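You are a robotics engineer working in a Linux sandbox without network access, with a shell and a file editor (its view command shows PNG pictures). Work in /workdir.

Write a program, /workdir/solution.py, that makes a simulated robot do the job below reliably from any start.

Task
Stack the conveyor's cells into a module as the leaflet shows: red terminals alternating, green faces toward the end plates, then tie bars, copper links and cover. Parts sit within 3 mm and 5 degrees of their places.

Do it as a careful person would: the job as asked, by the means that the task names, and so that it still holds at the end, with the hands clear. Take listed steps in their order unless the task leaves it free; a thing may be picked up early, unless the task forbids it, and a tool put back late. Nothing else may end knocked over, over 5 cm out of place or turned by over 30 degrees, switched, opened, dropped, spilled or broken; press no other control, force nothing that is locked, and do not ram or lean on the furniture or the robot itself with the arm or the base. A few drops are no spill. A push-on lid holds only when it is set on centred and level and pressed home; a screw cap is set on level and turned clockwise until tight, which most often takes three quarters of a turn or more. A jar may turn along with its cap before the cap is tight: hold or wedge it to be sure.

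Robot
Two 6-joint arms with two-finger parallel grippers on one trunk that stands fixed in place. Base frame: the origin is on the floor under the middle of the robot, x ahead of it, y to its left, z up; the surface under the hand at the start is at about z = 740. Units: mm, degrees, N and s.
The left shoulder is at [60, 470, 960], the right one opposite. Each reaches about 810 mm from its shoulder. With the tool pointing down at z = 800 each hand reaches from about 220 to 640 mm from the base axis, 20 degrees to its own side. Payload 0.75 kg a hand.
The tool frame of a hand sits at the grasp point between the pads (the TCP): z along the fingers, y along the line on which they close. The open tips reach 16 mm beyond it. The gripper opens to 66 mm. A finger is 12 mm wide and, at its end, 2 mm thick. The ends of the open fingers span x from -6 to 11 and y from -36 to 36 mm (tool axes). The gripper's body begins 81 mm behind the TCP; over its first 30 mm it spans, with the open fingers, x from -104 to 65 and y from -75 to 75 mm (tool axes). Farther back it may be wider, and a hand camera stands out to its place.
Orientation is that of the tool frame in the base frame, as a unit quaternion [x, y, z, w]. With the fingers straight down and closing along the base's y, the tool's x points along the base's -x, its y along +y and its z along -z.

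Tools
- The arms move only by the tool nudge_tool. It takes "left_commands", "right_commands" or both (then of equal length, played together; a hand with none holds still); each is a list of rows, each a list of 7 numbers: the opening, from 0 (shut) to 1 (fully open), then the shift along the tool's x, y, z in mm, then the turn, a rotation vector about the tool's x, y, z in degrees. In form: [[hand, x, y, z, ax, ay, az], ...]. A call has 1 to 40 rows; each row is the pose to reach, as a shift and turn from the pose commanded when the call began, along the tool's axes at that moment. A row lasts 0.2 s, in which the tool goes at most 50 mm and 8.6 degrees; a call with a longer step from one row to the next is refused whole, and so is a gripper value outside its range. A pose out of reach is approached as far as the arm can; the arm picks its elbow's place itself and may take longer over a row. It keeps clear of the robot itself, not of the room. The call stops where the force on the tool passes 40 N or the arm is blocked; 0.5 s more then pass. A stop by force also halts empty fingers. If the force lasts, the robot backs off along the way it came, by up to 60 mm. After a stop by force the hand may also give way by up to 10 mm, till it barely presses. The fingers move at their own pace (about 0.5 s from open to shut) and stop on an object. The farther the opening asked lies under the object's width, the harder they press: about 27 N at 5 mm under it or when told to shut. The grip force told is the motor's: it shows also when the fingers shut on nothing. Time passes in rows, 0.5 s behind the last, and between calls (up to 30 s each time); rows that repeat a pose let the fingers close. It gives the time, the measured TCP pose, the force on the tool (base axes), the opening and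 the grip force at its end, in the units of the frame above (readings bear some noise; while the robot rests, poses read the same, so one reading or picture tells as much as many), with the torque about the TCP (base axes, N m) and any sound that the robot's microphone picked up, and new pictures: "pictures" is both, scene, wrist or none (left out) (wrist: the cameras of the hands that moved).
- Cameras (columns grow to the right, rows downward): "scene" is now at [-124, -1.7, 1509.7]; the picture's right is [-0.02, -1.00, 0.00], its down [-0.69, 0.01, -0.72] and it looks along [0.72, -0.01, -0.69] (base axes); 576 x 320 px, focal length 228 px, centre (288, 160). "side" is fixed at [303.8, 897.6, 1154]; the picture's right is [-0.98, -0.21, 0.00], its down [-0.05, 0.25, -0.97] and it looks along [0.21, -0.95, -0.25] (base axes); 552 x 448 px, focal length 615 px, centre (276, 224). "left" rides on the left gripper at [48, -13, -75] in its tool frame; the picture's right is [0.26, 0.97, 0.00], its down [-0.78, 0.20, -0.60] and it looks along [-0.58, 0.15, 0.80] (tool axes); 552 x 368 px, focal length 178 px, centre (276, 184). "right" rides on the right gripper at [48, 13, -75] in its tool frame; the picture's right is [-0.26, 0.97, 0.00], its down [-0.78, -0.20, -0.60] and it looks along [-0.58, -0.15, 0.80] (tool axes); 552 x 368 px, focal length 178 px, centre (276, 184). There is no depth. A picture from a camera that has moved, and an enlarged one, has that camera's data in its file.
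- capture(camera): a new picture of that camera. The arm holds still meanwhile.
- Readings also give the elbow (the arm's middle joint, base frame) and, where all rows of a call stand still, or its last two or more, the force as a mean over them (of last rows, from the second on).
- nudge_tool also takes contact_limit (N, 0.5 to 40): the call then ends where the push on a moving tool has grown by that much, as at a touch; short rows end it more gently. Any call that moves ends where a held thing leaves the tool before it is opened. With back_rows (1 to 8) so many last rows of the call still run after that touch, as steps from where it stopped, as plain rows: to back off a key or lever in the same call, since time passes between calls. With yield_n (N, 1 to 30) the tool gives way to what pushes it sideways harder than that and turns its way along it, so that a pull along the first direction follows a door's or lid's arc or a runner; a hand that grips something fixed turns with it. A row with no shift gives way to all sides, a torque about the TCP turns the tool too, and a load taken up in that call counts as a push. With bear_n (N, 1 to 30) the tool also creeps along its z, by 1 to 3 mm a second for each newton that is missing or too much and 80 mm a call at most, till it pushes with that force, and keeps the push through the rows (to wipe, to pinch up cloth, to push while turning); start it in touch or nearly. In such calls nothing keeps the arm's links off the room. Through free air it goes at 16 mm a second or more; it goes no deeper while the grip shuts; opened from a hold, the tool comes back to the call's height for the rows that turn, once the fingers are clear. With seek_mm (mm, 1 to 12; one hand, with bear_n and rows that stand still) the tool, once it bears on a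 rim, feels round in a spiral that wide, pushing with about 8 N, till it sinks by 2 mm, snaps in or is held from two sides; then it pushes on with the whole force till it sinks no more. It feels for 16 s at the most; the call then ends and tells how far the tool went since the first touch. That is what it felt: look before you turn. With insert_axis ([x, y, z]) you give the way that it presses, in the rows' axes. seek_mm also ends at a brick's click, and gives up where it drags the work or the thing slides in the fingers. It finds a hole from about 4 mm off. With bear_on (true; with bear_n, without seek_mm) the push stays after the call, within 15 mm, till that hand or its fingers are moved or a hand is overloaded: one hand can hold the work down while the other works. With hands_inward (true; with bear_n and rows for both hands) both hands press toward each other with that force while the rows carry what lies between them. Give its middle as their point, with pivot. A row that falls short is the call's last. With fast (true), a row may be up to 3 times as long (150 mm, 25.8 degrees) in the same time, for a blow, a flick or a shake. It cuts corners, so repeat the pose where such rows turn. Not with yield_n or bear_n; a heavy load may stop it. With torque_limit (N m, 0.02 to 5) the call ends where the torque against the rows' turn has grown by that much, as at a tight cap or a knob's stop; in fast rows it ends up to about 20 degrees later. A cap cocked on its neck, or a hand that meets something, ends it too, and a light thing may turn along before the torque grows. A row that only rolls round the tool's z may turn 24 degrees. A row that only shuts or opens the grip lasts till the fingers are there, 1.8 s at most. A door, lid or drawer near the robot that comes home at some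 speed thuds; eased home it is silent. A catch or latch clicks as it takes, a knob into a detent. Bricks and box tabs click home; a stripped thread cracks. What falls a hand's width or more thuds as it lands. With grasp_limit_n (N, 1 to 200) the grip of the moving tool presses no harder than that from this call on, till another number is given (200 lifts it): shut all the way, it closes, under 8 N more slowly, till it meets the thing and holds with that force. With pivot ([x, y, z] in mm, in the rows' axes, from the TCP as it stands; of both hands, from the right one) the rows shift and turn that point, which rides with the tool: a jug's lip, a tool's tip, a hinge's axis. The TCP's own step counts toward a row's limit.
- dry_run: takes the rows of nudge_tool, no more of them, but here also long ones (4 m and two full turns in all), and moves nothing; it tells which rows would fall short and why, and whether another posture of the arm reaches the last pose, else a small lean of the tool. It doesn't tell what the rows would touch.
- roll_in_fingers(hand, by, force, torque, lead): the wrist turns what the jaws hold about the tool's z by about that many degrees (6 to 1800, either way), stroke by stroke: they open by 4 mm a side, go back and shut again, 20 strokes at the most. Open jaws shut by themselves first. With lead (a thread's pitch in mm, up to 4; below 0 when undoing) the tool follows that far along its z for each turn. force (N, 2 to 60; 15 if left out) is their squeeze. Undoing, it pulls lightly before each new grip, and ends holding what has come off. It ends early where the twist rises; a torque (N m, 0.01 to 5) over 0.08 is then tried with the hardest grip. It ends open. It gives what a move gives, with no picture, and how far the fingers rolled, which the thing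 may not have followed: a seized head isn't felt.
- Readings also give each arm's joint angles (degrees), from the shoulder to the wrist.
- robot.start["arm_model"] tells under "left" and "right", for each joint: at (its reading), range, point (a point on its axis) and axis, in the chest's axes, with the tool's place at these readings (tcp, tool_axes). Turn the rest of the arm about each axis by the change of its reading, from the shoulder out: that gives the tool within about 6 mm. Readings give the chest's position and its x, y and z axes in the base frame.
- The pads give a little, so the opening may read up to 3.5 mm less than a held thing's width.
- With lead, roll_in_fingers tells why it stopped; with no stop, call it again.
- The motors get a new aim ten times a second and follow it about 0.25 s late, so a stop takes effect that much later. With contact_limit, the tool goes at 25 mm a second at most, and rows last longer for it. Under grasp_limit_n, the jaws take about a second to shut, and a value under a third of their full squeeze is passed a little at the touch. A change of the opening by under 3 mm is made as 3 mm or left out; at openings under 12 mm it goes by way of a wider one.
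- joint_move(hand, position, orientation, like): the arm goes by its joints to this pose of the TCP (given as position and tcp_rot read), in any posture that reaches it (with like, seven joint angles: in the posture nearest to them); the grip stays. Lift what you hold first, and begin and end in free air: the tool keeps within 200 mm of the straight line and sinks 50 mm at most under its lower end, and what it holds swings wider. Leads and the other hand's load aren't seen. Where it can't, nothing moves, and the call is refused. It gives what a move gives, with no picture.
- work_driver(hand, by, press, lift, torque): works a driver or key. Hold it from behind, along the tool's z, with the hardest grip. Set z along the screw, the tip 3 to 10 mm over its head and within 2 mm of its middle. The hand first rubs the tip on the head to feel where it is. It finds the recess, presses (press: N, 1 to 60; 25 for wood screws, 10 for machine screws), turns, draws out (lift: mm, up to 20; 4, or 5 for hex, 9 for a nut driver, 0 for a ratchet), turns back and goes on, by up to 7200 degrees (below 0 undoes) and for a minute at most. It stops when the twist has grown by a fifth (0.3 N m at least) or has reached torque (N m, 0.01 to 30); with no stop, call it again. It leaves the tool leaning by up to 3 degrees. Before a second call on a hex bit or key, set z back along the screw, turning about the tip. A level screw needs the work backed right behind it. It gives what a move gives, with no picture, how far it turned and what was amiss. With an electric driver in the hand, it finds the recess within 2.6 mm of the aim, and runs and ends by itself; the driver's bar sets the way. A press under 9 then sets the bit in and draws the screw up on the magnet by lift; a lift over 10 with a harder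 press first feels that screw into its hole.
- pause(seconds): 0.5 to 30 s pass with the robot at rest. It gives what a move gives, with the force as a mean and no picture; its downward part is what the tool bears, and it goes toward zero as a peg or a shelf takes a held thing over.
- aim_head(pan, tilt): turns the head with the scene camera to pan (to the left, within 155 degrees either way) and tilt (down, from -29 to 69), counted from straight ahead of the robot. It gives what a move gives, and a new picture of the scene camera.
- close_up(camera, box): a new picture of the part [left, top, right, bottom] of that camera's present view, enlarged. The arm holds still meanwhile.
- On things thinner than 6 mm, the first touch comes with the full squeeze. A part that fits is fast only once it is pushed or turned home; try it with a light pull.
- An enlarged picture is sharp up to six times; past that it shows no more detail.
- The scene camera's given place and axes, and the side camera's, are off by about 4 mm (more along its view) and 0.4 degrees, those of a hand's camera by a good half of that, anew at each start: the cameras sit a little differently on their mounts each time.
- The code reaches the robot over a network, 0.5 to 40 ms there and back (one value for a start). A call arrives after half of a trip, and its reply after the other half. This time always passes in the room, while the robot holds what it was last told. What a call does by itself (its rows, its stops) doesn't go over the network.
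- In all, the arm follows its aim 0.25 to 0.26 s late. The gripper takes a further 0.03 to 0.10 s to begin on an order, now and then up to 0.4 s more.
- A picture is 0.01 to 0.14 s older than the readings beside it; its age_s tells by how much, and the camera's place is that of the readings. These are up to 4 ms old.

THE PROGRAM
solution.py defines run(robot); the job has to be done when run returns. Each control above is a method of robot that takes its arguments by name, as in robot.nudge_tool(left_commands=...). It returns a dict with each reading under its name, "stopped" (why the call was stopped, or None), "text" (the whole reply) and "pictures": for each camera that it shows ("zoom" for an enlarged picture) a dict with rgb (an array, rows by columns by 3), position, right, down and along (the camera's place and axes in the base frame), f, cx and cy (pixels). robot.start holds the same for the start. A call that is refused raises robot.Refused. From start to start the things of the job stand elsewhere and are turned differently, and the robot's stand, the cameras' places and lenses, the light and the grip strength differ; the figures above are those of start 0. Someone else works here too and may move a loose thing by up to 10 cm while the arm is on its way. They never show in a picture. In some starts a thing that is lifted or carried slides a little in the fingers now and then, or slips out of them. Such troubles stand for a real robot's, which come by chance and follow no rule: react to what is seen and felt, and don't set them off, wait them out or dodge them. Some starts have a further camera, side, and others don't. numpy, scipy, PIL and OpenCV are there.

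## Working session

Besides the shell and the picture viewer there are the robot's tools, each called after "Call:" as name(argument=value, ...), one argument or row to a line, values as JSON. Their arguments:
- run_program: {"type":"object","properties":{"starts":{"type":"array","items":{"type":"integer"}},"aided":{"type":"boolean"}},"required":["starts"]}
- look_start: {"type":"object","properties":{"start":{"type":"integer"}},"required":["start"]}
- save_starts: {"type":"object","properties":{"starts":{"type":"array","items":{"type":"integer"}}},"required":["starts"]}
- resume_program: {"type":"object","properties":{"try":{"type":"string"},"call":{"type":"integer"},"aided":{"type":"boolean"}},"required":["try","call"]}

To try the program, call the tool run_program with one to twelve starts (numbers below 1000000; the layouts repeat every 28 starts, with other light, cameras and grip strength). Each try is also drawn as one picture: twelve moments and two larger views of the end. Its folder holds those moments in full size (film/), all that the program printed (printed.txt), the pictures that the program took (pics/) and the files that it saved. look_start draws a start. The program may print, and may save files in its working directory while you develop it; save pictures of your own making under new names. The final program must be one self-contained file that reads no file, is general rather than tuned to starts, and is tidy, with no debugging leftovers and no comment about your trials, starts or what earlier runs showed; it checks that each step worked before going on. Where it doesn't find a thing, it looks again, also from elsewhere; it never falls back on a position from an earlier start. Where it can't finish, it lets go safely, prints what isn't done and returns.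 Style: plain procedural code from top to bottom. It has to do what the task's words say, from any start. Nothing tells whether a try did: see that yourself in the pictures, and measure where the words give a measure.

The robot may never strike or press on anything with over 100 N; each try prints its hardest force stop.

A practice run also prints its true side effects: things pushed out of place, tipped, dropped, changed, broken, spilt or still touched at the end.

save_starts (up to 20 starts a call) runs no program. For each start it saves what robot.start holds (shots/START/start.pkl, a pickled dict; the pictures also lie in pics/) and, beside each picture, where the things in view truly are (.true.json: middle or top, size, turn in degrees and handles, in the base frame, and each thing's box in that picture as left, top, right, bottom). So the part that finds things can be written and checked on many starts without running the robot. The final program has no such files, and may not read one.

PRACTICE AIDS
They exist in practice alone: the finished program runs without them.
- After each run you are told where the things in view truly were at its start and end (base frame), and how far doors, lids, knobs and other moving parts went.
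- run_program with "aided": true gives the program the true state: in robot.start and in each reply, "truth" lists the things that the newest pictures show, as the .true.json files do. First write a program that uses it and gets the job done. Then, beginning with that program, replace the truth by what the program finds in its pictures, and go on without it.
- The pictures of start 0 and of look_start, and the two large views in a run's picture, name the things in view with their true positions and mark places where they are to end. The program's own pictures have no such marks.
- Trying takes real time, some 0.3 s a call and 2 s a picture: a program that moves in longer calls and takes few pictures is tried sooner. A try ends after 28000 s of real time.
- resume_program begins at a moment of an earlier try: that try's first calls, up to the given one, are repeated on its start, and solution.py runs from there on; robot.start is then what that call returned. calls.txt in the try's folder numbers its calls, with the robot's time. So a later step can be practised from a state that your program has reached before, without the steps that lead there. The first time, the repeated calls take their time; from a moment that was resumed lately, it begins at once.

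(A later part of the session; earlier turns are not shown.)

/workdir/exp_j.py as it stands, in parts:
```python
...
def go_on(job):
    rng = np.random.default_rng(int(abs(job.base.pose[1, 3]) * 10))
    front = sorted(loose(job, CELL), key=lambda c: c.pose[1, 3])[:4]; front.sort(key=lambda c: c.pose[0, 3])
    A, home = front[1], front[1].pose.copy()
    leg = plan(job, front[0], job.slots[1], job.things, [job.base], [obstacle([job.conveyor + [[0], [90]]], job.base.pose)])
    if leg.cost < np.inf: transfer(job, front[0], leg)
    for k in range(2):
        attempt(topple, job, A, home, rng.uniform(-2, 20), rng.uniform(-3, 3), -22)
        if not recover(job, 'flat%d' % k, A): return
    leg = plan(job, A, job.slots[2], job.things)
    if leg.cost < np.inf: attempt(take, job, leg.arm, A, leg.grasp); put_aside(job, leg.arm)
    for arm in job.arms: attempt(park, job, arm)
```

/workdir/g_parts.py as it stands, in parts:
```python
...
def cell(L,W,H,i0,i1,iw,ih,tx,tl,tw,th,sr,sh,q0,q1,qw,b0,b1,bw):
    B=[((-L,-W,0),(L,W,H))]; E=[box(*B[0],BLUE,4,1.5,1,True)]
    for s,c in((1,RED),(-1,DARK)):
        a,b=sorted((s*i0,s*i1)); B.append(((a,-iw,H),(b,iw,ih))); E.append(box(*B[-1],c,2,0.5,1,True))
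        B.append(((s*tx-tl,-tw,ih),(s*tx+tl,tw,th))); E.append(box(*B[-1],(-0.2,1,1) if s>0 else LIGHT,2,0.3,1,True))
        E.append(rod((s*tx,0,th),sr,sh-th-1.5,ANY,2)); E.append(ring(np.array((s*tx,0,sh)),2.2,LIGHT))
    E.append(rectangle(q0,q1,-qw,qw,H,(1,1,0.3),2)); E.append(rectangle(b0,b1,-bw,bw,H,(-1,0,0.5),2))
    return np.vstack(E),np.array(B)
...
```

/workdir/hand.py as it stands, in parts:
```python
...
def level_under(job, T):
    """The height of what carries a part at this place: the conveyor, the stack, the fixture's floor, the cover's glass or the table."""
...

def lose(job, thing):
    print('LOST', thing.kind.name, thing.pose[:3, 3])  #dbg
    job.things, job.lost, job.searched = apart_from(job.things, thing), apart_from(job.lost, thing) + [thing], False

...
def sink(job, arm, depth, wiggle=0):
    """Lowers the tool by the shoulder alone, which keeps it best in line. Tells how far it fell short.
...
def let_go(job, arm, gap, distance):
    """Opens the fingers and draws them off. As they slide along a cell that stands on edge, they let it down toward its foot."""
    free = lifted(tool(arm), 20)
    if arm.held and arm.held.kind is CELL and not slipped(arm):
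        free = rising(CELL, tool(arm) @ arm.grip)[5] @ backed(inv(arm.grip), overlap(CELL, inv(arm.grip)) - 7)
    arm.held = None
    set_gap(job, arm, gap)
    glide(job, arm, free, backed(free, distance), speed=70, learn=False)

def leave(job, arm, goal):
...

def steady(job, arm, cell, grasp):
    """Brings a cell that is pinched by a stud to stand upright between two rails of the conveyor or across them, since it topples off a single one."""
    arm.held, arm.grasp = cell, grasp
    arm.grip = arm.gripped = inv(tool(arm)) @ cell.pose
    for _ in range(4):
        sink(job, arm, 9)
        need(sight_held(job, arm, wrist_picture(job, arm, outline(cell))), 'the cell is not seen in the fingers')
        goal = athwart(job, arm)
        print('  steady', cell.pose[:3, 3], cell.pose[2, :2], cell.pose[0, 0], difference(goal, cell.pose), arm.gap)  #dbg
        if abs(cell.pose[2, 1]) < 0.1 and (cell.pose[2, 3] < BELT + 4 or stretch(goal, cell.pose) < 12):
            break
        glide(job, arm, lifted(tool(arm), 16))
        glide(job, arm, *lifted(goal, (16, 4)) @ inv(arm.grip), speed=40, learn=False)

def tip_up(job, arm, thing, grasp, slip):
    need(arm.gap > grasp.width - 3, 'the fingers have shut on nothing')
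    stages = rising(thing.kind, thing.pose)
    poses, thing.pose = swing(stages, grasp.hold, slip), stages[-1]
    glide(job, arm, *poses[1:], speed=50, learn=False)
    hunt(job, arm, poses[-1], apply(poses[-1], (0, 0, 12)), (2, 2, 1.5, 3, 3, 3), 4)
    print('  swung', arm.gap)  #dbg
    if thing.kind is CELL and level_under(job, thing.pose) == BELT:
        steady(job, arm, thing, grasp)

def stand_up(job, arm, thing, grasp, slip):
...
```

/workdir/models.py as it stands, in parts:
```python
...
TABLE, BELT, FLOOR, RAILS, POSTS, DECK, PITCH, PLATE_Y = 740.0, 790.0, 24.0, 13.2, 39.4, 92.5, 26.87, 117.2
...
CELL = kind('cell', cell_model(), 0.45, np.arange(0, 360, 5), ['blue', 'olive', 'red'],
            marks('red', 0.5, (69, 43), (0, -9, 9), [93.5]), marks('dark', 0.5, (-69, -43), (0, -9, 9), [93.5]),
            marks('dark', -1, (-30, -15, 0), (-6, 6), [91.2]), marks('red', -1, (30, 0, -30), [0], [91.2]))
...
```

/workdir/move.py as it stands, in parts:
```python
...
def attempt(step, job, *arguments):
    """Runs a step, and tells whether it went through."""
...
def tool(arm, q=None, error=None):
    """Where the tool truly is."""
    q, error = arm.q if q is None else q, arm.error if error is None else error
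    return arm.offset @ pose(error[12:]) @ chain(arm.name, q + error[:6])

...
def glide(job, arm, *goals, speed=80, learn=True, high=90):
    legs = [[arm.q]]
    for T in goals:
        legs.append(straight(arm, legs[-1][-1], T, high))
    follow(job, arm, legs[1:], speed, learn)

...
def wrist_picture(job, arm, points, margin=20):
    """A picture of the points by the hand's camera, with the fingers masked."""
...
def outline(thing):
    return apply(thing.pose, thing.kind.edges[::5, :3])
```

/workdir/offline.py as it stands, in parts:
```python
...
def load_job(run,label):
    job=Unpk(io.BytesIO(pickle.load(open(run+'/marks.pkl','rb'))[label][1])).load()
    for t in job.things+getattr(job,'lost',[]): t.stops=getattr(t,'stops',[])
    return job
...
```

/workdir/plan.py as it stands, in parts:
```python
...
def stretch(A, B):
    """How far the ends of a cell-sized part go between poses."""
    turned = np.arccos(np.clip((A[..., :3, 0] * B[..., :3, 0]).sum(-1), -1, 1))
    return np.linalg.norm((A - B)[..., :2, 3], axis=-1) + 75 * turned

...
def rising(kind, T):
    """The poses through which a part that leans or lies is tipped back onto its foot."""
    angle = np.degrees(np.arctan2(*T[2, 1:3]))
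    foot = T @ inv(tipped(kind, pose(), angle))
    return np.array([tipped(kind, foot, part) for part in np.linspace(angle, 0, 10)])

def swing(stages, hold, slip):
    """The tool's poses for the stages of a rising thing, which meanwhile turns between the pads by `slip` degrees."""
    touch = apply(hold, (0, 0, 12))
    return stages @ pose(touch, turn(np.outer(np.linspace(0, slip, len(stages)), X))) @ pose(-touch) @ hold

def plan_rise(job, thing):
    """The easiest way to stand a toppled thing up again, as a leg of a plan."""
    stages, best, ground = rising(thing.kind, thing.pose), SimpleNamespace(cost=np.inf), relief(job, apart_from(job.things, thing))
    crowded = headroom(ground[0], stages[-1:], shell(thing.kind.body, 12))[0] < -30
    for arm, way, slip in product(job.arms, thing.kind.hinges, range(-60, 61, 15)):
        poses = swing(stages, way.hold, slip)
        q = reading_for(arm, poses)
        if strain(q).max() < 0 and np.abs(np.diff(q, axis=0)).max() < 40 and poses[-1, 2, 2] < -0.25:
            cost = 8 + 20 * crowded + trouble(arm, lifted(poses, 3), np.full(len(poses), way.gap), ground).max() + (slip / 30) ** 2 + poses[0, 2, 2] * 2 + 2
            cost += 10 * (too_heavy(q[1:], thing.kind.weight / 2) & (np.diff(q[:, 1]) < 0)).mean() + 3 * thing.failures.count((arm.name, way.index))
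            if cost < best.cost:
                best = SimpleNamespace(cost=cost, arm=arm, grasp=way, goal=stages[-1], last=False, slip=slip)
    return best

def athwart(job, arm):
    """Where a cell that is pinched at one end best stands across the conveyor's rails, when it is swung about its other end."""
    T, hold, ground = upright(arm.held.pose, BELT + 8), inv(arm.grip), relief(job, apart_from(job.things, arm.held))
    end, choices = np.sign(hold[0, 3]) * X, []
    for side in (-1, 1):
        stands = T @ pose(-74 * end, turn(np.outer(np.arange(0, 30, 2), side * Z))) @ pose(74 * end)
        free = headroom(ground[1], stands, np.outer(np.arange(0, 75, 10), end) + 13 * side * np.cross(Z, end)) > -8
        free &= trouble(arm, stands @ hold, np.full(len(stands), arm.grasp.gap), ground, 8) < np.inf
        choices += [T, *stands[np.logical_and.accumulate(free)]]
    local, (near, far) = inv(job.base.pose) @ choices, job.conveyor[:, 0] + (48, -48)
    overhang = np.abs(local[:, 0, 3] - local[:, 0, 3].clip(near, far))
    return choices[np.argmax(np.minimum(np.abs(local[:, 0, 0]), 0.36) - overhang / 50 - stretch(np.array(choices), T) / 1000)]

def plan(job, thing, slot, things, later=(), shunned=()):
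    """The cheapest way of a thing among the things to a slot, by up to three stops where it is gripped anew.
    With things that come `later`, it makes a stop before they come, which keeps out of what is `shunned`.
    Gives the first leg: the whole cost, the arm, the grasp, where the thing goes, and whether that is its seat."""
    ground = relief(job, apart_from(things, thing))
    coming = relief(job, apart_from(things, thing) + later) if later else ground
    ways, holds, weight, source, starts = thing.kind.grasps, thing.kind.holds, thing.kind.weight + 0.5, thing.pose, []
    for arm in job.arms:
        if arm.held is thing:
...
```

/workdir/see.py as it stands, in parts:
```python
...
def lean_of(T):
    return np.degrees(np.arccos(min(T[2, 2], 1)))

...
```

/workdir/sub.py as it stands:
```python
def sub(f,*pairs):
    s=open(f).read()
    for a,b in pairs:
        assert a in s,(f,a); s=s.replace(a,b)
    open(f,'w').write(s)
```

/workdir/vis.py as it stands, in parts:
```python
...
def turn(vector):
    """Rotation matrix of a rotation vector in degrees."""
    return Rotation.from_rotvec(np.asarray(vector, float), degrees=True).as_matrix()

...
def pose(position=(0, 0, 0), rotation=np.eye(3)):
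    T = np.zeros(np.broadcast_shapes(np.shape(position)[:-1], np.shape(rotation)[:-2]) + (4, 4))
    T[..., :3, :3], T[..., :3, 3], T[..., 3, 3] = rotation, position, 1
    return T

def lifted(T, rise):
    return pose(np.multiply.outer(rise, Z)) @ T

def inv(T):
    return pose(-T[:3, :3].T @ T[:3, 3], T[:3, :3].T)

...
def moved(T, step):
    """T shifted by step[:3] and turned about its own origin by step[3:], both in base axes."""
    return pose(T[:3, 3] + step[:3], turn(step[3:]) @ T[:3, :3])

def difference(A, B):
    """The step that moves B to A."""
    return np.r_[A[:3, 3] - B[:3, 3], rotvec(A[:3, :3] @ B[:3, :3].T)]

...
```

```bash
cd /workdir && PYTHONPATH=. python3 - <<'E'
from sub import sub
sub('hand.py',("""        glide(job, arm, lifted(tool(arm), 16))
        glide(job, arm, *lifted(goal, (16, 4)) @ inv(arm.grip), speed=40, learn=False)
""","""        end = np.sign(grasp.hold[0, 3])
        raised = pose(-74 * end * X, turn(-3 * end * Y)) @ pose(74 * end * X)
        glide(job, arm, *np.array([cell.pose @ raised, goal @ raised, goal]) @ inv(arm.grip), speed=30, learn=False)
"""))
E
python3 build.py vis.py models.py arm.py see.py move.py plan.py hand.py find.py job.py exp_j.py; (OPENBLAS_NUM_THREADS=1 nice python3 a49.py cA $(seq 0 36) > tmp/cA.txt 2>&1 &)
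```

```text
(no output)
```

Call:
run_program(
  starts=[112,141,118,115],
)

```text
start 112: the program ran to its end; ended at 312 s after 163 calls; force stops 0; side effects: none; picture: runs/048_start112/film.png
truly, at the start (base frame, mm): green-faced short cell middle [333.0, 117.0, 842.0], turned -180.0 degrees; short cell middle [405.0, 117.0, 842.0], turned -180.0 degrees; short cell middle [477.0, 117.0, 842.0], turned -180.0 degrees; short cell middle [549.0, 117.0, 842.0], turned -180.0 degrees; short cell middle [333.0, 283.0, 842.0], turned -180.0 degrees; short cell middle [405.0, 283.0, 842.0], turned -180.0 degrees; short cell middle [549.0, 283.0, 842.0], turned -180.0 degrees; green-faced short cell middle [477.0, 283.0, 842.0], turned -180.0 degrees; eared end plate middle [663.0, -214.0, 802.0], turned -12.0 degrees; tie bar middle [412.0, -541.0, 745.0], turned -89.0 degrees; eared end plate middle [608.0, -101.0, 802.0], turned 0.0 degrees; tie bar middle [464.0, -539.0, 745.0], turned -84.0 degrees; copper link middle [282.0, -592.0, 745.0], turned 112.0 degrees; copper link middle [360.0, -454.0, 745.0], turned -114.0 degrees; copper link middle [286.0, -519.0, 745.0], turned 72.0 degrees; copper link middle [308.0, -714.0, 745.0], turned -10.0 degrees
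truly, at the end (base frame, mm): green-faced short cell middle [454.0, -219.0, 816.0], turned -30.0 degrees; short cell middle [407.0, 120.0, 842.0], turned -180.0 degrees; short cell middle [477.0, 117.0, 842.0], turned -180.0 degrees; short cell middle [549.0, 117.0, 842.0], turned -180.0 degrees; short cell middle [333.0, 283.0, 842.0], turned -180.0 degrees; short cell middle [405.0, 283.0, 842.0], turned -180.0 degrees; short cell middle [549.0, 283.0, 842.0], turned -180.0 degrees; green-faced short cell middle [477.0, 283.0, 842.0], turned -180.0 degrees; eared end plate middle [663.0, -214.0, 802.0], turned -12.0 degrees; tie bar middle [412.0, -541.0, 745.0], turned -89.0 degrees; eared end plate middle [608.0, -101.0, 802.0], turned 0.0 degrees; tie bar middle [464.0, -539.0, 745.0], turned -84.0 degrees; copper link middle [282.0, -592.0, 745.0], turned 112.0 degrees; copper link middle [360.0, -454.0, 745.0], turned -114.0 degrees; copper link middle [286.0, -519.0, 745.0], turned 72.0 degrees; copper link middle [308.0, -714.0, 745.0], turned -10.0 degrees

start 141: the program ran to its end; ended at 201 s after 85 calls; force stops 0; side effects: pm cell on the floor; picture: runs/048_start141/film.png
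truly, at the start (base frame, mm): green-faced short cell middle [333.0, 167.0, 842.0], turned -180.0 degrees; short cell middle [405.0, 167.0, 842.0], turned -180.0 degrees; short cell middle [477.0, 167.0, 842.0], turned -180.0 degrees; short cell middle [549.0, 167.0, 842.0], turned -180.0 degrees; short cell middle [333.0, 333.0, 842.0], turned -180.0 degrees; short cell middle [405.0, 333.0, 842.0], turned -180.0 degrees; short cell middle [549.0, 333.0, 842.0], turned -180.0 degrees; green-faced short cell middle [477.0, 333.0, 842.0], turned -180.0 degrees; eared end plate middle [655.0, -165.0, 802.0], turned 0.0 degrees; tie bar middle [400.0, -455.0, 745.0], turned -90.0 degrees; eared end plate middle [590.0, -58.0, 802.0], turned 5.0 degrees; tie bar middle [454.0, -482.0, 745.0], turned -89.0 degrees; copper link middle [297.0, -157.0, 745.0], turned -64.0 degrees; copper link middle [293.0, -403.0, 745.0], turned 97.0 degrees; copper link middle [299.0, -515.0, 745.0], turned -153.0 degrees; copper link middle [350.0, -643.0, 745.0], turned 8.0 degrees
truly, at the end (base frame, mm): green-faced short cell middle [377.0, 336.0, 13.0], turned 8.0 degrees; short cell middle [357.0, 166.0, 811.0], turned 0.0 degrees; short cell middle [477.0, 167.0, 842.0], turned -180.0 degrees; short cell middle [549.0, 167.0, 842.0], turned -180.0 degrees; short cell middle [333.0, 333.0, 842.0], turned -180.0 degrees; short cell middle [405.0, 333.0, 842.0], turned -180.0 degrees; short cell middle [549.0, 333.0, 842.0], turned -180.0 degrees; green-faced short cell middle [477.0, 333.0, 842.0], turned -180.0 degrees; eared end plate middle [655.0, -165.0, 802.0], turned 0.0 degrees; tie bar middle [400.0, -455.0, 745.0], turned -90.0 degrees; eared end plate middle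 [590.0, -58.0, 802.0], turned 5.0 degrees; tie bar middle [454.0, -482.0, 745.0], turned -89.0 degrees; copper link middle [297.0, -157.0, 745.0], turned -64.0 degrees; copper link middle [293.0, -403.0, 745.0], turned 97.0 degrees; copper link middle [299.0, -515.0, 745.0], turned -153.0 degrees; copper link middle [350.0, -643.0, 745.0], turned 8.0 degrees

start 118: the program ran to its end; ended at 215 s after 114 calls; force stops 0; side effects: none; picture: runs/048_start118/film.png
truly, at the start (base frame, mm): green-faced short cell middle [333.0, 217.0, 842.0], turned -180.0 degrees; short cell middle [405.0, 217.0, 842.0], turned -180.0 degrees; short cell middle [477.0, 217.0, 842.0], turned -180.0 degrees; short cell middle [549.0, 217.0, 842.0], turned -180.0 degrees; short cell middle [333.0, 383.0, 842.0], turned -180.0 degrees; short cell middle [405.0, 383.0, 842.0], turned -180.0 degrees; short cell middle [549.0, 383.0, 842.0], turned -180.0 degrees; green-faced short cell middle [477.0, 383.0, 842.0], turned -180.0 degrees; eared end plate middle [667.0, -129.0, 802.0], turned 0.0 degrees; tie bar middle [399.0, -389.0, 745.0], turned -86.0 degrees; eared end plate middle [601.0, -30.0, 802.0], turned 12.0 degrees; tie bar middle [448.0, -402.0, 745.0], turned -87.0 degrees; copper link middle [295.0, -239.0, 745.0], turned -73.0 degrees; copper link middle [305.0, -92.0, 745.0], turned 117.0 degrees; copper link middle [323.0, -411.0, 745.0], turned -76.0 degrees; copper link middle [282.0, -488.0, 745.0], turned -83.0 degrees
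truly, at the end (base frame, mm): green-faced short cell middle [434.0, -31.0, 816.0], turned 180.0 degrees; short cell middle [435.0, 232.0, 822.0], turned 179.0 degrees; short cell middle [528.0, 216.0, 811.0], turned -171.0 degrees; short cell middle [629.0, 216.0, 776.0], turned 0.0 degrees; short cell middle [333.0, 383.0, 842.0], turned -180.0 degrees; short cell middle [405.0, 383.0, 842.0], turned -180.0 degrees; short cell middle [654.0, 375.0, 773.0], turned 13.0 degrees; green-faced short cell middle [526.0, 383.0, 811.0], turned 0.0 degrees; eared end plate middle [667.0, -129.0, 802.0], turned 0.0 degrees; tie bar middle [399.0, -389.0, 745.0], turned -86.0 degrees; eared end plate middle [601.0, -30.0, 802.0], turned 12.0 degrees; tie bar middle [448.0, -402.0, 745.0], turned -87.0 degrees; copper link middle [295.0, -239.0, 745.0], turned -73.0 degrees; copper link middle [305.0, -92.0, 745.0], turned 117.0 degrees; copper link middle [323.0, -411.0, 745.0], turned -76.0 degrees; copper link middle [282.0, -488.0, 745.0], turned -83.0 degrees

start 115: the program ran to its end; ended at 313 s after 148 calls; force stops 0; side effects: none; picture: runs/048_start115/film.png
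truly, at the start (base frame, mm): green-faced short cell middle [333.0, 67.0, 842.0], turned -180.0 degrees; short cell middle [405.0, 67.0, 842.0], turned -180.0 degrees; short cell middle [477.0, 67.0, 842.0], turned -180.0 degrees; short cell middle [549.0, 67.0, 842.0], turned -180.0 degrees; short cell middle [333.0, 233.0, 842.0], turned -180.0 degrees; short cell middle [405.0, 233.0, 842.0], turned -180.0 degrees; short cell middle [549.0, 233.0, 842.0], turned -180.0 degrees; green-faced short cell middle [477.0, 233.0, 842.0], turned -180.0 degrees; eared end plate middle [610.0, -333.0, 802.0], turned 2.0 degrees; tie bar middle [400.0, -555.0, 745.0], turned -90.0 degrees; eared end plate middle [672.0, -174.0, 802.0], turned 12.0 degrees; tie bar middle [458.0, -549.0, 745.0], turned -87.0 degrees; copper link middle [290.0, -400.0, 745.0], turned -9.0 degrees; copper link middle [372.0, -741.0, 745.0], turned 119.0 degrees; copper link middle [347.0, -540.0, 745.0], turned 73.0 degrees; copper link middle [294.0, -700.0, 745.0], turned -56.0 degrees
truly, at the end (base frame, mm): green-faced short cell middle [454.0, -197.0, 816.0], turned -30.0 degrees; short cell middle [441.0, 67.0, 824.0], turned 180.0 degrees; short cell middle [526.0, 67.0, 811.0], turned -176.0 degrees; short cell middle [629.0, 72.0, 776.0], turned 0.0 degrees; short cell middle [333.0, 233.0, 842.0], turned -180.0 degrees; short cell middle [405.0, 233.0, 842.0], turned -180.0 degrees; short cell middle [549.0, 233.0, 842.0], turned -180.0 degrees; green-faced short cell middle [477.0, 233.0, 842.0], turned -180.0 degrees; eared end plate middle [610.0, -333.0, 802.0], turned 2.0 degrees; tie bar middle [400.0, -555.0, 745.0], turned -90.0 degrees; eared end plate middle [672.0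, -174.0, 802.0], turned 12.0 degrees; tie bar middle [458.0, -549.0, 745.0], turned -87.0 degrees; copper link middle [290.0, -400.0, 745.0], turned -9.0 degrees; copper link middle [372.0, -741.0, 745.0], turned 119.0 degrees; copper link middle [347.0, -540.0, 745.0], turned 73.0 degrees; copper link middle [294.0, -700.0, 745.0], turned -56.0 degrees
```

```bash
cd /workdir && for s in 112 141 118 115; do echo "=== $s"; sed -n '/seen/,$p' runs/048_start$s/out.txt | grep -v "trace\|travel\|hunt\|routes\|  left\|  right" | cut -c1-170 | head -64; done; grep "=>" tmp/cA.txt | tr '\n' ';' | cut -c1-2500
```

```text
=== 112
== seen call 9 t 9 wall 27 cpu 8 {'joint_move': 7, 'aim_head': 2, 'close_up': 3}
[-0.41  0.2  -0.15  2.12  0.55  0.08  2.67 -0.86 -0.48 -0.09 -0.15  0.   -5.96  3.03  1.08] 0.9391771077352284
view_from: the viewpoint is out of reach
[ -0.37  -0.29   0.37   2.47  -1.75  -0.98  -1.26  -0.38  -0.31  -0.14  -0.03  -0.01 -11.12  -5.84  -0.02] 0.5261948741067913
PLAN r c16 D46L30 q51H>55H(1,-30,24) cell [324.27 115.99 790.  ]
  sight 0.9 [-2.08 -1.18 -0.27 -0.03 -0.17  0.11]
  gap 26.2 31.1 [0.66 0.6  1.2  0.34 0.64 0.11]
  held 0.88 [-0.06  1.1   0.46 -0.15  0.2  -0.34] [0.48 0.23 0.14 0.18 0.3  0.07] 1 26.2
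  held 0.88 [ 0.35  0.99  0.42 -0.12  0.47 -0.3 ] [0.47 0.23 0.13 0.18 0.3  0.08] 1 26.2
  watch 3.7 3.9 [322.89 107.91 859.04]
  held 0.88 [ 0.58  0.9   0.39 -0.07  0.62 -0.27] [0.44 0.28 0.13 0.2  0.28 0.07] 2 26.2
  watch 6.9 6.9 [321.39  93.53 886.4 ]
  held 0.89 [ 0.85  0.7   0.36  0.03  0.81 -0.19] [0.39 0.34 0.13 0.23 0.26 0.07] 3 26.2
  watch 8.6 8.6 [317.5   71.38 894.92]
  held 0.87 [ 0.75  0.68  0.35  0.02  0.74 -0.15] [0.33 0.4  0.13 0.26 0.22 0.07] 3 26.2
  watch 7.9 8.2 [316.45  46.26 893.85]
  held 0.86 [ 0.56  0.75  0.37 -0.01  0.61 -0.19] [0.27 0.44 0.13 0.28 0.2  0.07] 2 26.2
  watch -4.2 -4.0 [317.71  19.99 877.08]
  held 0.84 [ 0.5   0.87  0.38 -0.06  0.55 -0.24] [0.23 0.47 0.13 0.3  0.19 0.07] 2 26.2
  watch -3.5 -3.9 [322.08  -2.94 839.99]
  held 0.83 [ 0.35  0.96  0.39 -0.11  0.46 -0.26] [0.22 0.48 0.14 0.3  0.18 0.07] 1 26.2
  watch -3.3 -3.6 [324.69 -23.31 836.32]
  held 0.84 [ 0.25  1.    0.41 -0.13  0.42 -0.29] [0.22 0.48 0.14 0.31 0.18 0.07] 1 26.2
  watch -4.4 -5.0 [330.35 -42.8  832.93]
  held 0.85 [ 0.14  1.02  0.41 -0.13  0.34 -0.29] [0.22 0.48 0.14 0.31 0.18 0.07] 1 26.2
  watch -4.1 -4.8 [337.34 -63.89 832.31]
  held 0.87 [-0.03  1.02  0.44 -0.13  0.2  -0.31] [0.23 0.48 0.14 0.3  0.18 0.07] 1 26.2
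  watch -4.7 -5.5 [345.06 -84.8  832.91]
  held 0.86 [-0.13  1.05  0.46 -0.13  0.13 -0.32] [0.29 0.45 0.15 0.29 0.21 0.07] 0 26.2
  watch -2.3 -3.5 [ 367.42 -126.48  829.52]
  held 0.88 [-0.23  1.02  0.45 -0.13  0.08 -0.31] [0.31 0.43 0.14 0.28 0.22 0.07] 0 26.2
  watch -4.8 -6.0 [ 377.22 -136.9   818.18]
  held 0.89 [-0.27  1.01  0.46 -0.13  0.06 -0.32] [0.34 0.41 0.13 0.27 0.23 0.07] 0 26.2
  watch -4.8 -6.2 [ 390.24 -149.9   807.6 ]
  held 0.87 [-0.2   0.97  0.45 -0.11  0.13 -0.27] [0.39 0.35 0.13 0.24 0.26 0.07] 0 26.2
  watch -4.6 -5.7 [ 418.98 -187.72  807.27]
  held 0.86 [-0.16  1.    0.44 -0.14  0.17 -0.26] [0.42 0.32 0.13 0.22 0.27 0.07] 0 26.2
  watch -4.1 -5.4 [ 431.34 -205.54  805.09]
  held 0.85 [-0.18  0.97  0.43 -0.15  0.14 -0.24] [0.44 0.3  0.13 0.21 0.28 0.08] 0 26.2
  sink 6.3 3.4
  set [ 0.09  1.13 -0.04 -0.06  0.5  -0.03]
TOPPLE 2.682178739800411 15.635142493911783 1.3994431410914672 -22
  sight 0.9 [-1.21 -0.31 -0.2  -0.16  0.26  0.25]
  gap 26.2 30.4 [-0.45 -0.2   0.25  0.22 -0.14  0.08]
  held 0.9 [-0.18 -0.21  0.42  0.05  0.14 -0.02] [0.46 0.37 0.18 0.24 0.29 0.11] 0 26.2
LOST cell [411.99 115.79 819.  ]
FOUND cell [397.69 117.35 810.9 ] 90 [-14.3    1.56  -8.1    0.83 -89.81   0.61]
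== flat0 call 104 t 161 wall 266 cpu 39 {'joint_move': 7, 'aim_head': 2, 'close_up': 41, 'nudge_tool': 158}
STATE [398.0, 117.0, 811.0] 90 -0.02 0
PLAN RISE l c10 h-66 slip -30 cell [397.69 117.35 810.9 ]
  sight 0.89 [-1.6  -0.05 -1.03  0.23 -0.05 -0.12]
  sight 0.74 [ 0.26 -2.08  1.65  0.02  0.17 -0.13]
  gap 6.4 [ 0.34  0.48  0.32 -0.52  0.86  0.08]
  swung 6.4
  sink 9 2.0
  held 0.72 [ 3.79 -0.9   9.92 -0.36  4.22  2.8 ] [1.74 0.58 0.46 0.3  1.1  0.07] 19 6.7
  steady [406.09 116.59 788.68] [-0.02  0.01] 0.031226518725418036 [-30.28  -5.45   9.32   1.37  -0.48  24.01] 6.7
LOST cell [406.09 116.59 788.68]
FOUND cell [398.44 122.14 790.06] 0 [-7.66  5.56  1.38  1.23 -0.74  0.04]
STATE [398.0, 122.0, 790.0] 0 0.03 0
TOPPLE 2.682178739800411 -0.275264776612119 -2.733061726345565 -22
  sight 0.9 [-3.2  -0.12 -0.18 -0.09  0.33 -0.15]
  gap 26.2 31.3 [ 0.11  0.3  -0.2   0.23 -0.35  0.21]
  held 0.9 [ 0.13 -0.4   0.54  0.02  0.11  0.11] [0.46 0.37 0.17 0.24 0.29 0.12] 0 26.2
=== 141
== seen call 9 t 9 wall 28 cpu 8 {'joint_move': 7, 'aim_head': 2, 'close_up': 3}
[-0.66  0.18 -0.22  2.92  1.02  2.75  0.78 -1.    2.59  0.15 -0.08 -0.02 -0.31 -6.24  0.9 ] 1.115556820226977
[ -2.16  -0.22  -0.06   6.56   0.73  -4.66   2.47   1.06  -1.23  -0.07  -0.17  -0.04  -3.26 -15.75   0.25] 0.6150050144931961
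PLAN l c15 D47L23 q14>59H(-19,83,24) cell [328.64 156.98 790.  ]
  sight 0.86 [-0.35 -0.22 -0.57  0.08 -0.15  0.03]
  gap 26.2 23.5 [-0.24 -0.22  0.35  0.08 -0.51 -0.29]
  held 0.71 [-0.85 -0.    0.47  0.02 -0.22 -0.04] [0.43 0.27 0.11 0.14 0.26 0.2 ] 1 26.2
  held 0.85 [22.77 -2.21 32.47  0.12 -4.51 -1.95] [1.13 0.4  0.17 0.22 0.7  0.11] 506 29.2
  watch 40.8 -5.0 [338.99 119.34 801.39]
carry: the cell hangs too low
FAILED
  held 0.84 [-0.96  1.1   1.19  0.16 -1.24  1.37] [0.47 0.34 0.15 0.18 0.3  0.1 ] 8 26.2
  watch 3.0 1.3 [332.82 150.32 830.71]
  held 0.85 [-1.11  1.19  1.25  0.12 -1.36  1.42] [0.47 0.33 0.15 0.17 0.29 0.1 ] 10 26.2
  sink 8.0 5.6
  set [-2.16  1.38 -0.44  0.6   0.49  0.06]
TOPPLE 2.682178739800411 10.862635335628987 0.02229218369786201 -22
  sight 0.88 [-0.83  0.53 -0.67  0.03  0.26  0.45]
  gap 26.5 23.0 [-0.15  0.16 -0.7   0.39  0.13 -0.22]
  held 0.88 [-0.22  0.21  0.41  0.02 -0.03 -0.31] [0.46 0.33 0.16 0.22 0.29 0.11] 0 26.2
   >> 73 nudge_tool heard: thud
LOST cell [411.19 156.64 819.  ]
FOUND cell [405.01 157.43 811.29] 90 [ -6.17   0.8   -7.71  -0.86 -90.01   0.29]
== flat0 call 85 t 201 wall 301 cpu 59 {'joint_move': 7, 'aim_head': 2, 'close_up': 34, 'nudge_tool': 180}
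STATE [405.0, 157.0, 811.0] 90 0.01 0
== end call 85 t 201 wall 301 cpu 59 {'joint_move': 7, 'aim_head': 2, 'close_up': 34, 'nudge_tool': 180}
=== 118
== seen call 9 t 9 wall 28 cpu 8 {'joint_move': 8, 'aim_head': 2, 'close_up': 3}
[-0.44  0.13 -0.51  0.73 -0.28  2.9  -1.    0.15 -1.37 -0.06 -0.13 -0.02 -5.04 -3.37 -0.85] 1.7196884361185145
[ 0.01  0.01  0.16  1.16  0.39 -2.97 -0.23  0.63 -0.54  0.25  0.24 -0.03  8.12 -4.62  0.7 ] 0.4968448486360351
PLAN l c12 D48L15 q11>60H(-19,56,24) cell [333.44 214.45 790.  ]
  sight 0.91 [-0.59  0.09 -0.81  0.34 -0.19  0.12]
  gap 26.1 25.2 [ 0.02  0.04 -0.08  0.25  0.34  0.11]
  held 0.84 [ 0.63 -0.5   0.19  0.06 -0.24  0.27] [0.45 0.24 0.12 0.18 0.28 0.1 ] 2 26.1
  held 0.81 [ 0.44 -0.59  0.31  0.14 -0.37  0.24] [0.45 0.23 0.12 0.17 0.28 0.1 ] 2 26.1
  watch 1.4 1.0 [344.66 171.72 832.71]
  held 0.83 [ 0.38 -0.62  0.35  0.17 -0.41  0.24] [0.45 0.23 0.12 0.18 0.28 0.1 ] 2 26.1
  watch 2.8 1.9 [358.32  94.73 841.06]
  held 0.86 [ 0.33 -0.69  0.34  0.19 -0.44  0.28] [0.44 0.24 0.12 0.18 0.28 0.1 ] 2 26.1
  watch -3.8 -4.5 [383.8   37.61 838.29]
  held 0.84 [ 0.31 -0.57  0.33  0.13 -0.47  0.25] [0.45 0.23 0.13 0.18 0.28 0.1 ] 2 26.1
  watch -4.1 -4.6 [414.78   9.6  833.99]
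  held 0.84 [ 0.18 -0.59  0.33  0.17 -0.57  0.19] [0.45 0.23 0.13 0.18 0.29 0.1 ] 3 26.1
  watch -5.2 -5.4 [435.07 -32.81 803.28]
  held 0.86 [ 0.45 -0.5   0.26  0.08 -0.37  0.25] [0.45 0.25 0.12 0.19 0.28 0.11] 2 26.1
  sink 4.0 1.6
  set [-1.67  1.9  -1.    0.58  0.59 -0.27]
TOPPLE 2.682178739800411 12.760974266792473 -1.1537989485679514 -22
  sight 0.89 [-0.55  0.11 -0.37  0.27  0.2   0.23]
  gap 26.1 25.4 [-0.98  0.35  0.5   0.08  0.15 -0.04]
  held 0.89 [ 0.15 -0.06  0.46  0.02 -0.46  0.06] [0.46 0.35 0.17 0.24 0.29 0.11] 2 26.1
LOST cell [417.46 214.81 819.  ]
FOUND cell [406.69 215.35 810.54] 90 [-10.76   0.54  -8.46  -1.17 -89.51   0.76]
== flat0 call 86 t 149 wall 232 cpu 34 {'joint_move': 8, 'aim_head': 2, 'close_up': 33, 'nudge_tool': 140}
STATE [407.0, 215.0, 811.0] 90 0.0 0
PLAN RISE l c10 h-65 slip -30 cell [406.69 215.35 810.54]
  sight 0.86 [-0.91 -0.55 -0.93 -0.08 -0.73 -0.2 ]
  sight 0.74 [-0.17 -0.96  1.85  0.33 -0.22 -0.02]
  gap 6.6 [ 0.29 -0.54  0.4  -0.01  0.61  0.16]
  swung 6.6
  sink 9 4.8
  held 0.87 [ 6.91  2.95  8.54  0.08  8.16 -0.4 ] [1.13 0.56 0.49 0.26 0.72 0.1 ] 64 6.6
  steady [407.64 220.88 790.73] [0.01 0.16] -0.00501503101550358 [-27.69  -5.53   7.27   1.23  -8.96  21.91] 6.6
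  sink 9 3.5
  held 0.74 [-26.65  -6.65  -5.74  -5.78 -24.88  13.66] [2.83 1.69 0.92 0.92 1.79 0.25] 351 6.6
  steady [407.11 219.65 789.81] [ 0.03 -0.41] -0.12422582291813951 [ 0.    0.    8.19 -4.46 23.91  0.31] 6.6
   >> 105 nudge_tool stopped in row 17 (left hand): the held thing left the tool; the commanded pose is now the measured one
STOP [416.55 272.89 935.65] [ 16.99  42.74  63.23  27.54 119.46  42.03] 0.0
tip_up: the part has slipped out of the fingers
LOST cell [407.5  217.69 807.58]
FOUND cell [393.33 234.43 811.54] 90 [-14.17  16.74   3.95 122.64   5.08 123.49]
STATE [393.0, 234.0, 812.0] 90 0.01 0
== end call 114 t 215 wall 326 cpu 53 {'joint_move': 9, 'aim_head': 2, 'close_up': 39, 'nudge_tool': 207}
=== 115
== seen call 9 t 8 wall 27 cpu 8 {'joint_move': 6, 'aim_head': 2, 'close_up': 3}
[ 0.51  0.43 -0.38 -2.87 -1.2  -0.48 -1.   -1.05  1.62 -0.28  0.18  0.02 -7.92 -3.39  0.1 ] 1.116095872934063
view_from: the viewpoint is out of reach
view_from: the viewpoint is out of reach
[-0.35 -0.04 -0.23  2.67  2.37 -1.2   1.95 -0.91 -3.54 -0.02  0.03 -0.    9.26 -4.71 -0.31] 0.49205251256327137
PLAN r c15 D39L23 q43H>49H(1,42,24) cell [332.66  68.97 790.  ]
  sight 0.88 [-1.94  0.27  0.84  0.46 -0.07  0.17]
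  gap 26.2 33.1 [ 0.54 -0.45  0.57 -0.13 -0.73  0.26]
  held 0.88 [-0.36  0.24  0.36 -0.11  0.21  0.28] [0.48 0.24 0.15 0.19 0.3  0.07] 1 26.2
  held 0.87 [-0.25  0.06  0.34 -0.04  0.28  0.33] [0.48 0.24 0.15 0.18 0.3  0.08] 1 26.2
  watch -7.1 -7.7 [335.68  67.99 896.63]
  held 0.86 [-0.38  0.19  0.39 -0.12  0.2   0.32] [0.48 0.25 0.15 0.19 0.3  0.08] 1 26.2
  watch -2.4 -2.6 [362.52  49.97 919.14]
  held 0.83 [-0.36  0.26  0.37 -0.03  0.19  0.14] [0.48 0.25 0.16 0.2  0.3  0.08] 0 26.2
  watch -11.4 -12.1 [401.93  26.12 931.97]
  held 0.82 [-0.43  0.19  0.39 -0.06  0.14  0.25] [0.48 0.27 0.16 0.2  0.3  0.08] 0 26.2
  watch -12.4 -13.3 [404.53  16.92 930.53]
  held 0.84 [-0.24  0.02  0.33  0.01  0.28  0.32] [0.45 0.3  0.15 0.21 0.28 0.08] 1 26.2
  watch -9.4 -9.5 [386.89   3.56 926.73]
  held 0.83 [-0.   -0.08  0.27  0.01  0.45  0.39] [0.39 0.37 0.15 0.24 0.26 0.08] 1 26.2
  watch -10.6 -10.6 [377.48 -13.36 927.69]
  held 0.85 [-0.06  0.09  0.27 -0.01  0.4   0.27] [0.33 0.42 0.15 0.27 0.23 0.08] 1 26.2
  watch -8.4 -8.7 [372.73 -34.9  915.19]
  held 0.85 [-0.21  0.15  0.3  -0.06  0.3   0.3 ] [0.28 0.46 0.16 0.29 0.21 0.08] 1 26.2
  watch -3.5 -4.1 [368.52 -57.95 877.01]
  held 0.85 [-0.35  0.19  0.32 -0.03  0.21  0.24] [0.25 0.48 0.16 0.3  0.19 0.08] 0 26.2
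  watch -7.3 -8.2 [373.28 -81.07 843.76]
  held 0.84 [-0.33  0.22  0.31 -0.06  0.22  0.25] [0.25 0.48 0.16 0.3  0.19 0.08] 1 26.2
  watch -8.6 -10.1 [376.37 -92.91 836.99]
  held 0.84 [-0.4   0.22  0.3  -0.01  0.16  0.2 ] [0.27 0.48 0.16 0.3  0.2  0.08] 0 26.2
  watch -8.1 -9.9 [ 387.51 -121.54  836.71]
  held 0.84 [-0.45  0.21  0.35 -0.02  0.14  0.21] [0.29 0.46 0.16 0.29 0.21 0.08] 0 26.2
  watch -7.8 -9.8 [ 394.84 -135.21  836.23]
  held 0.84 [-0.58  0.17  0.37 -0.01  0.05  0.22] [0.35 0.42 0.16 0.27 0.24 0.08] 0 26.2
  watch -7.7 -10.5 [ 415.23 -159.27  830.61]
  held 0.85 [-0.45  0.15  0.39 -0.09  0.15  0.35] [0.37 0.4  0.16 0.26 0.25 0.08] 0 26.2
  watch -4.9 -6.4 [ 420.64 -169.18  809.2 ]
  held 0.85 [-0.47  0.27  0.35 -0.08  0.16  0.26] [0.42 0.34 0.15 0.23 0.27 0.08] 1 26.2
  watch -5.3 -6.9 [ 445.63 -189.1   807.84]
  held 0.85 [-0.34  0.15  0.32 -0.08  0.25  0.36] [0.44 0.31 0.16 0.22 0.28 0.08] 1 26.2
  sink 8.4 5.5
  set [-1.65  0.39 -0.14 -0.06  0.43 -0.02]
FOUND copper link [ 667.43 -326.99  740.  ] 0 [ 13.02  10.37   0.     0.     0.   137.6 ]
TOPPLE 2.682178739800411 1.6069436841942895 1.017239854788146 -22
  sight 0.89 [-0.43 -0.12  0.56  0.09  0.3   0.48]
  gap 26.2 33.3 [ 0.45  0.11  1.06  0.05  0.47 -0.23]
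  held 0.86 [ 0.43 -0.13  0.55  0.09 -0.07 -0.12] [0.46 0.35 0.16 0.23 0.29 0.12] 1 26.2
LOST cell [405.57  69.02 819.  ]
FOUND cell [401.29  67.21 811.3 ] 90 [ -4.27  -1.81  -7.7    0.85 -90.12  -0.16]
== flat0 call 108 t 171 wall 271 cpu 41 {'joint_move': 6, 'aim_head': 2, 'close_up': 41, 'nudge_tool': 165}
STATE [401.0, 67.0, 811.0] 90 -0.01 0
PLAN RISE l c11 h-65 slip -45 cell [401.29  67.21 811.3 ]
  sight 0.87 [-0.01 -0.2  -1.48 -0.45  0.49 -0.08]
  sight 0.74 [-0.43 -1.62  2.18  0.28 -0.4  -0.05]
  gap 6.5 [-0.54 -0.26 -0.28  0.26  0.45 -0.15]
  swung 6.3
  sink 9 0.9
  held 0.86 [ 5.34  5.7   9.06 -0.57  8.04  0.34] [0.96 0.67 0.56 0.34 0.61 0.06] 129 6.3
  steady [405.33  71.65 791.61] [0.   0.14] 0.002061043362113175 [-27.73  -5.33   6.39   1.46  -8.2   21.95] 6.3
   >> 124 nudge_tool stopped in row 4 (left hand): the held thing left the tool; the commanded pose is now the measured one
STOP [422.71 116.61 933.57] [ 38.37  49.41  38.12  15.09 110.86  43.12] 0.0
tip_up: the part has slipped out of the fingers
LOST cell [409.27  64.2  818.13]
FOUND cell [368.59  70.12 811.34] 90 [-40.68   5.92  -6.79  -1.16  83.47   1.68]
   => 0.76 [367. 251. 823.] [-0.01 -1.  ] 7.4s;   => 0.76 [367. 251. 823.] [-0.01 -1.  ] 7.2s;   => 0.95 [618. -77. 740.] [0. 0.] 7.4s;   => 0.88 [ 434. -146.  764.] [0. 0.] 10.1s;   => 0.98 [ 469. -217.  784.] [-0.23 -0.11] 12.8s;   => 1.00 [547. 125. 790.] [-0.   -0.02] 12.8s;   => 1.06 [298. -85. 740.] [ 0.01 -0.01] 12.9s;   => 0.83 [ 442. -186.  788.] [-0.19 -0.07] 12.8s;   => 1.02 [ 327. -153.  740.] [ 0.   -0.01] 13.0s;   => 0.97 [339. 329. 790.] [-0.   -0.01] 7.9s;   => 0.92 [602. -23. 764.] [0. 1.] 9.0s;   => 0.77 [347. -65. 823.] [0. 1.] 12.9s;   => 0.79 [392.  49. 824.] [0.33 0.08] 10.1s;   => 0.92 [406. 170. 790.] [ 0.   -0.02] 8.2s;   =>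 0.47 [616. 163. 811.] [-0.01  1.  ] 11.2s;   => 1.05 [388.  15. 790.] [-0.    0.02] 6.9s;   => 0.12 [283. 104. 753.] [ 0. -1.] 8.6s;   => 0.99 [474. -63. 764.] [0. 0.] 9.0s;   => 0.86 [339. 264. 790.] [-0. -0.] 8.4s;   => 0.94 [ 367. -113.  753.] [-0. -1.] 10.6s;   => 0.97 [652. -30. 740.] [0. 0.] 8.3s;   => 0.95 [ 452. -256.  764.] [ 0. -0.] 9.3s;   => 0.94 [ 452. -256.  764.] [-0.  0.] 9.6s;   => 0.92 [455.  91. 817.] [-0.01 -1.  ] 13.1s;   => 1.06 [605.  20. 790.] [ 0.   -0.03] 12.6s;   => 0.98 [ 659. -228.  740.] [-0.  0.] 16.3s;   => 1.06 [309. -47. 740.] [ 0.   -0.01] 19.0s;   => 1.02 [472.  -9. 764.] [0.   0.01] 22.4s;   => 0.89 [507.  19. 822.] [-0.04 -1.  ] 16.4s;   => 0.99 [ 471. -303.  764.] [-0. -0.] 14.4s;   => 0.78 [ 408. -403.  773.] [0.03 1.  ] 18.2s;   => 0.99 [ 606. -119.  740.] [0. 0.] 12.7s;   => 0.96 [288. 238. 793.] [0.77 0.04] 19.9s;   => 0.61 [278. 228. 813.] [0.16 0.96] 16.3s;   => 0.98 [ 426. -241.  764.] [-0.   -0.01] 15.6s;   => 0.99 [ 589. -252.  740.] [-0.  0.] 17.4s;   => 1.03 [327. -40. 740.] [ 0.   -0.01] 16.7s;
```

```bash
cd /workdir && PYTHONPATH=. python3 - <<'E'
import re
from sub import sub
s=open('hand.py').read()
a=s.index('def steady('); b=s.index('def tip_up(')
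s=s[:a]+s[b:]; open('hand.py','w').write(s)
s=open('plan.py').read()
a=s.index('def athwart('); b=s.index('def plan(')
s=s[:a]+s[b:]; open('plan.py','w').write(s)
sub('hand.py',("""    stages = rising(thing.kind, thing.pose)
""","""    stages = into_lane(job, rising(thing.kind, thing.pose))
"""),("""    print('  swung', arm.gap)  #dbg
    if thing.kind is CELL and level_under(job, thing.pose) == BELT:
        steady(job, arm, thing, grasp)
""","""    print('  swung', arm.gap, difference(stages[-1], rising(thing.kind, stages[0])[-1]), difference(tool(arm), poses[-1]))  #dbg
    if thing.kind is CELL:
        sink(job, arm, 7)
    wrist_picture(job, arm, outline(thing))  #dbg
"""),("""    else:
        arm.held = None
        lose(job, thing)
        let_go(job, arm, grasp.gap, 30)""","""    else:
        lose(job, thing)
        let_go(job, arm, grasp.gap, 30)"""))
sub('plan.py',("def swing(stages",'''def into_lane(job, stages):
    """The stages of a rising thing, drawn meanwhile into a lane of the conveyor if it comes to stand near one: it would topple off a single rail."""
    lane = job.lanes[stretch(job.lanes, stages[-1]).argmin()]
    step = difference(lane, stages[-1])
    step[:3] -= (step[:3] @ lane[:3, 0]) * lane[:3, 0]
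    return np.array([moved(T, min(k / 6, 1) * step) for k, T in enumerate(stages)]) if np.linalg.norm(step[:3]) < 30 and abs(step[5]) < 12 else stages

def swing(stages'''),("stages, best, ground = rising(thing.kind, thing.pose), Simple","stages, best, ground = into_lane(job, rising(thing.kind, thing.pose)), Simple"))
sub('exp_j.py',("    for k in range(2):\n        attempt(topple","    if front[0].pose[2, 3] > 780: return\n    for k in range(3):\n        attempt(topple"))
E
sed -n '/^def moved/,/^$/p;/^def difference/,/^$/p;/^def tipped/,/^$/p' vis.py see.py; python3 build.py vis.py models.py arm.py see.py move.py plan.py hand.py find.py job.py exp_j.py; python3 - <<'E'
from offline import *
for r in '048_start118','048_start115','048_start112':
    job=load_job('runs/'+r,'flat0'); A=[t for t in job.things if lean_of(t.pose)>20][0]
    st=rising(CELL,A.pose); print(st[-1][:3,3],difference(into_lane(job,st)[-1],st[-1]), vars(plan_rise(job,A))['cost'])
E
```

```text
def moved(T, step):
    """T shifted by step[:3] and turned about its own origin by step[3:], both in base axes."""
    return pose(T[:3, 3] + step[:3], turn(step[3:]) @ T[:3, :3])

def difference(A, B):
    """The step that moves B to A."""
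    return np.r_[A[:3, 3] - B[:3, 3], rotvec(A[:3, :3] @ B[:3, :3].T)]

def tipped(kind, T, angle):
    """A pose tipped by an angle over one of the long edges of the foot."""
    edge = np.multiply.outer(np.copysign(kind.boxes[0, 1, 1], -angle), Y)
    return T @ pose(edge, turn(np.multiply.outer(angle, X))) @ pose(-edge)

[419.83 215.23 797.29] [-15.14  -0.04  -7.29   0.22  -0.     0.4 ] 10.259553751040503
[414.57  67.32 798.05] [-10.62   0.08  -8.05  -0.05  -0.    -0.86] 10.27008288667342
[410.9  117.4  797.65] [-14.53   0.15  -7.65   0.69   0.    -1.49] 10.149943913707572
```

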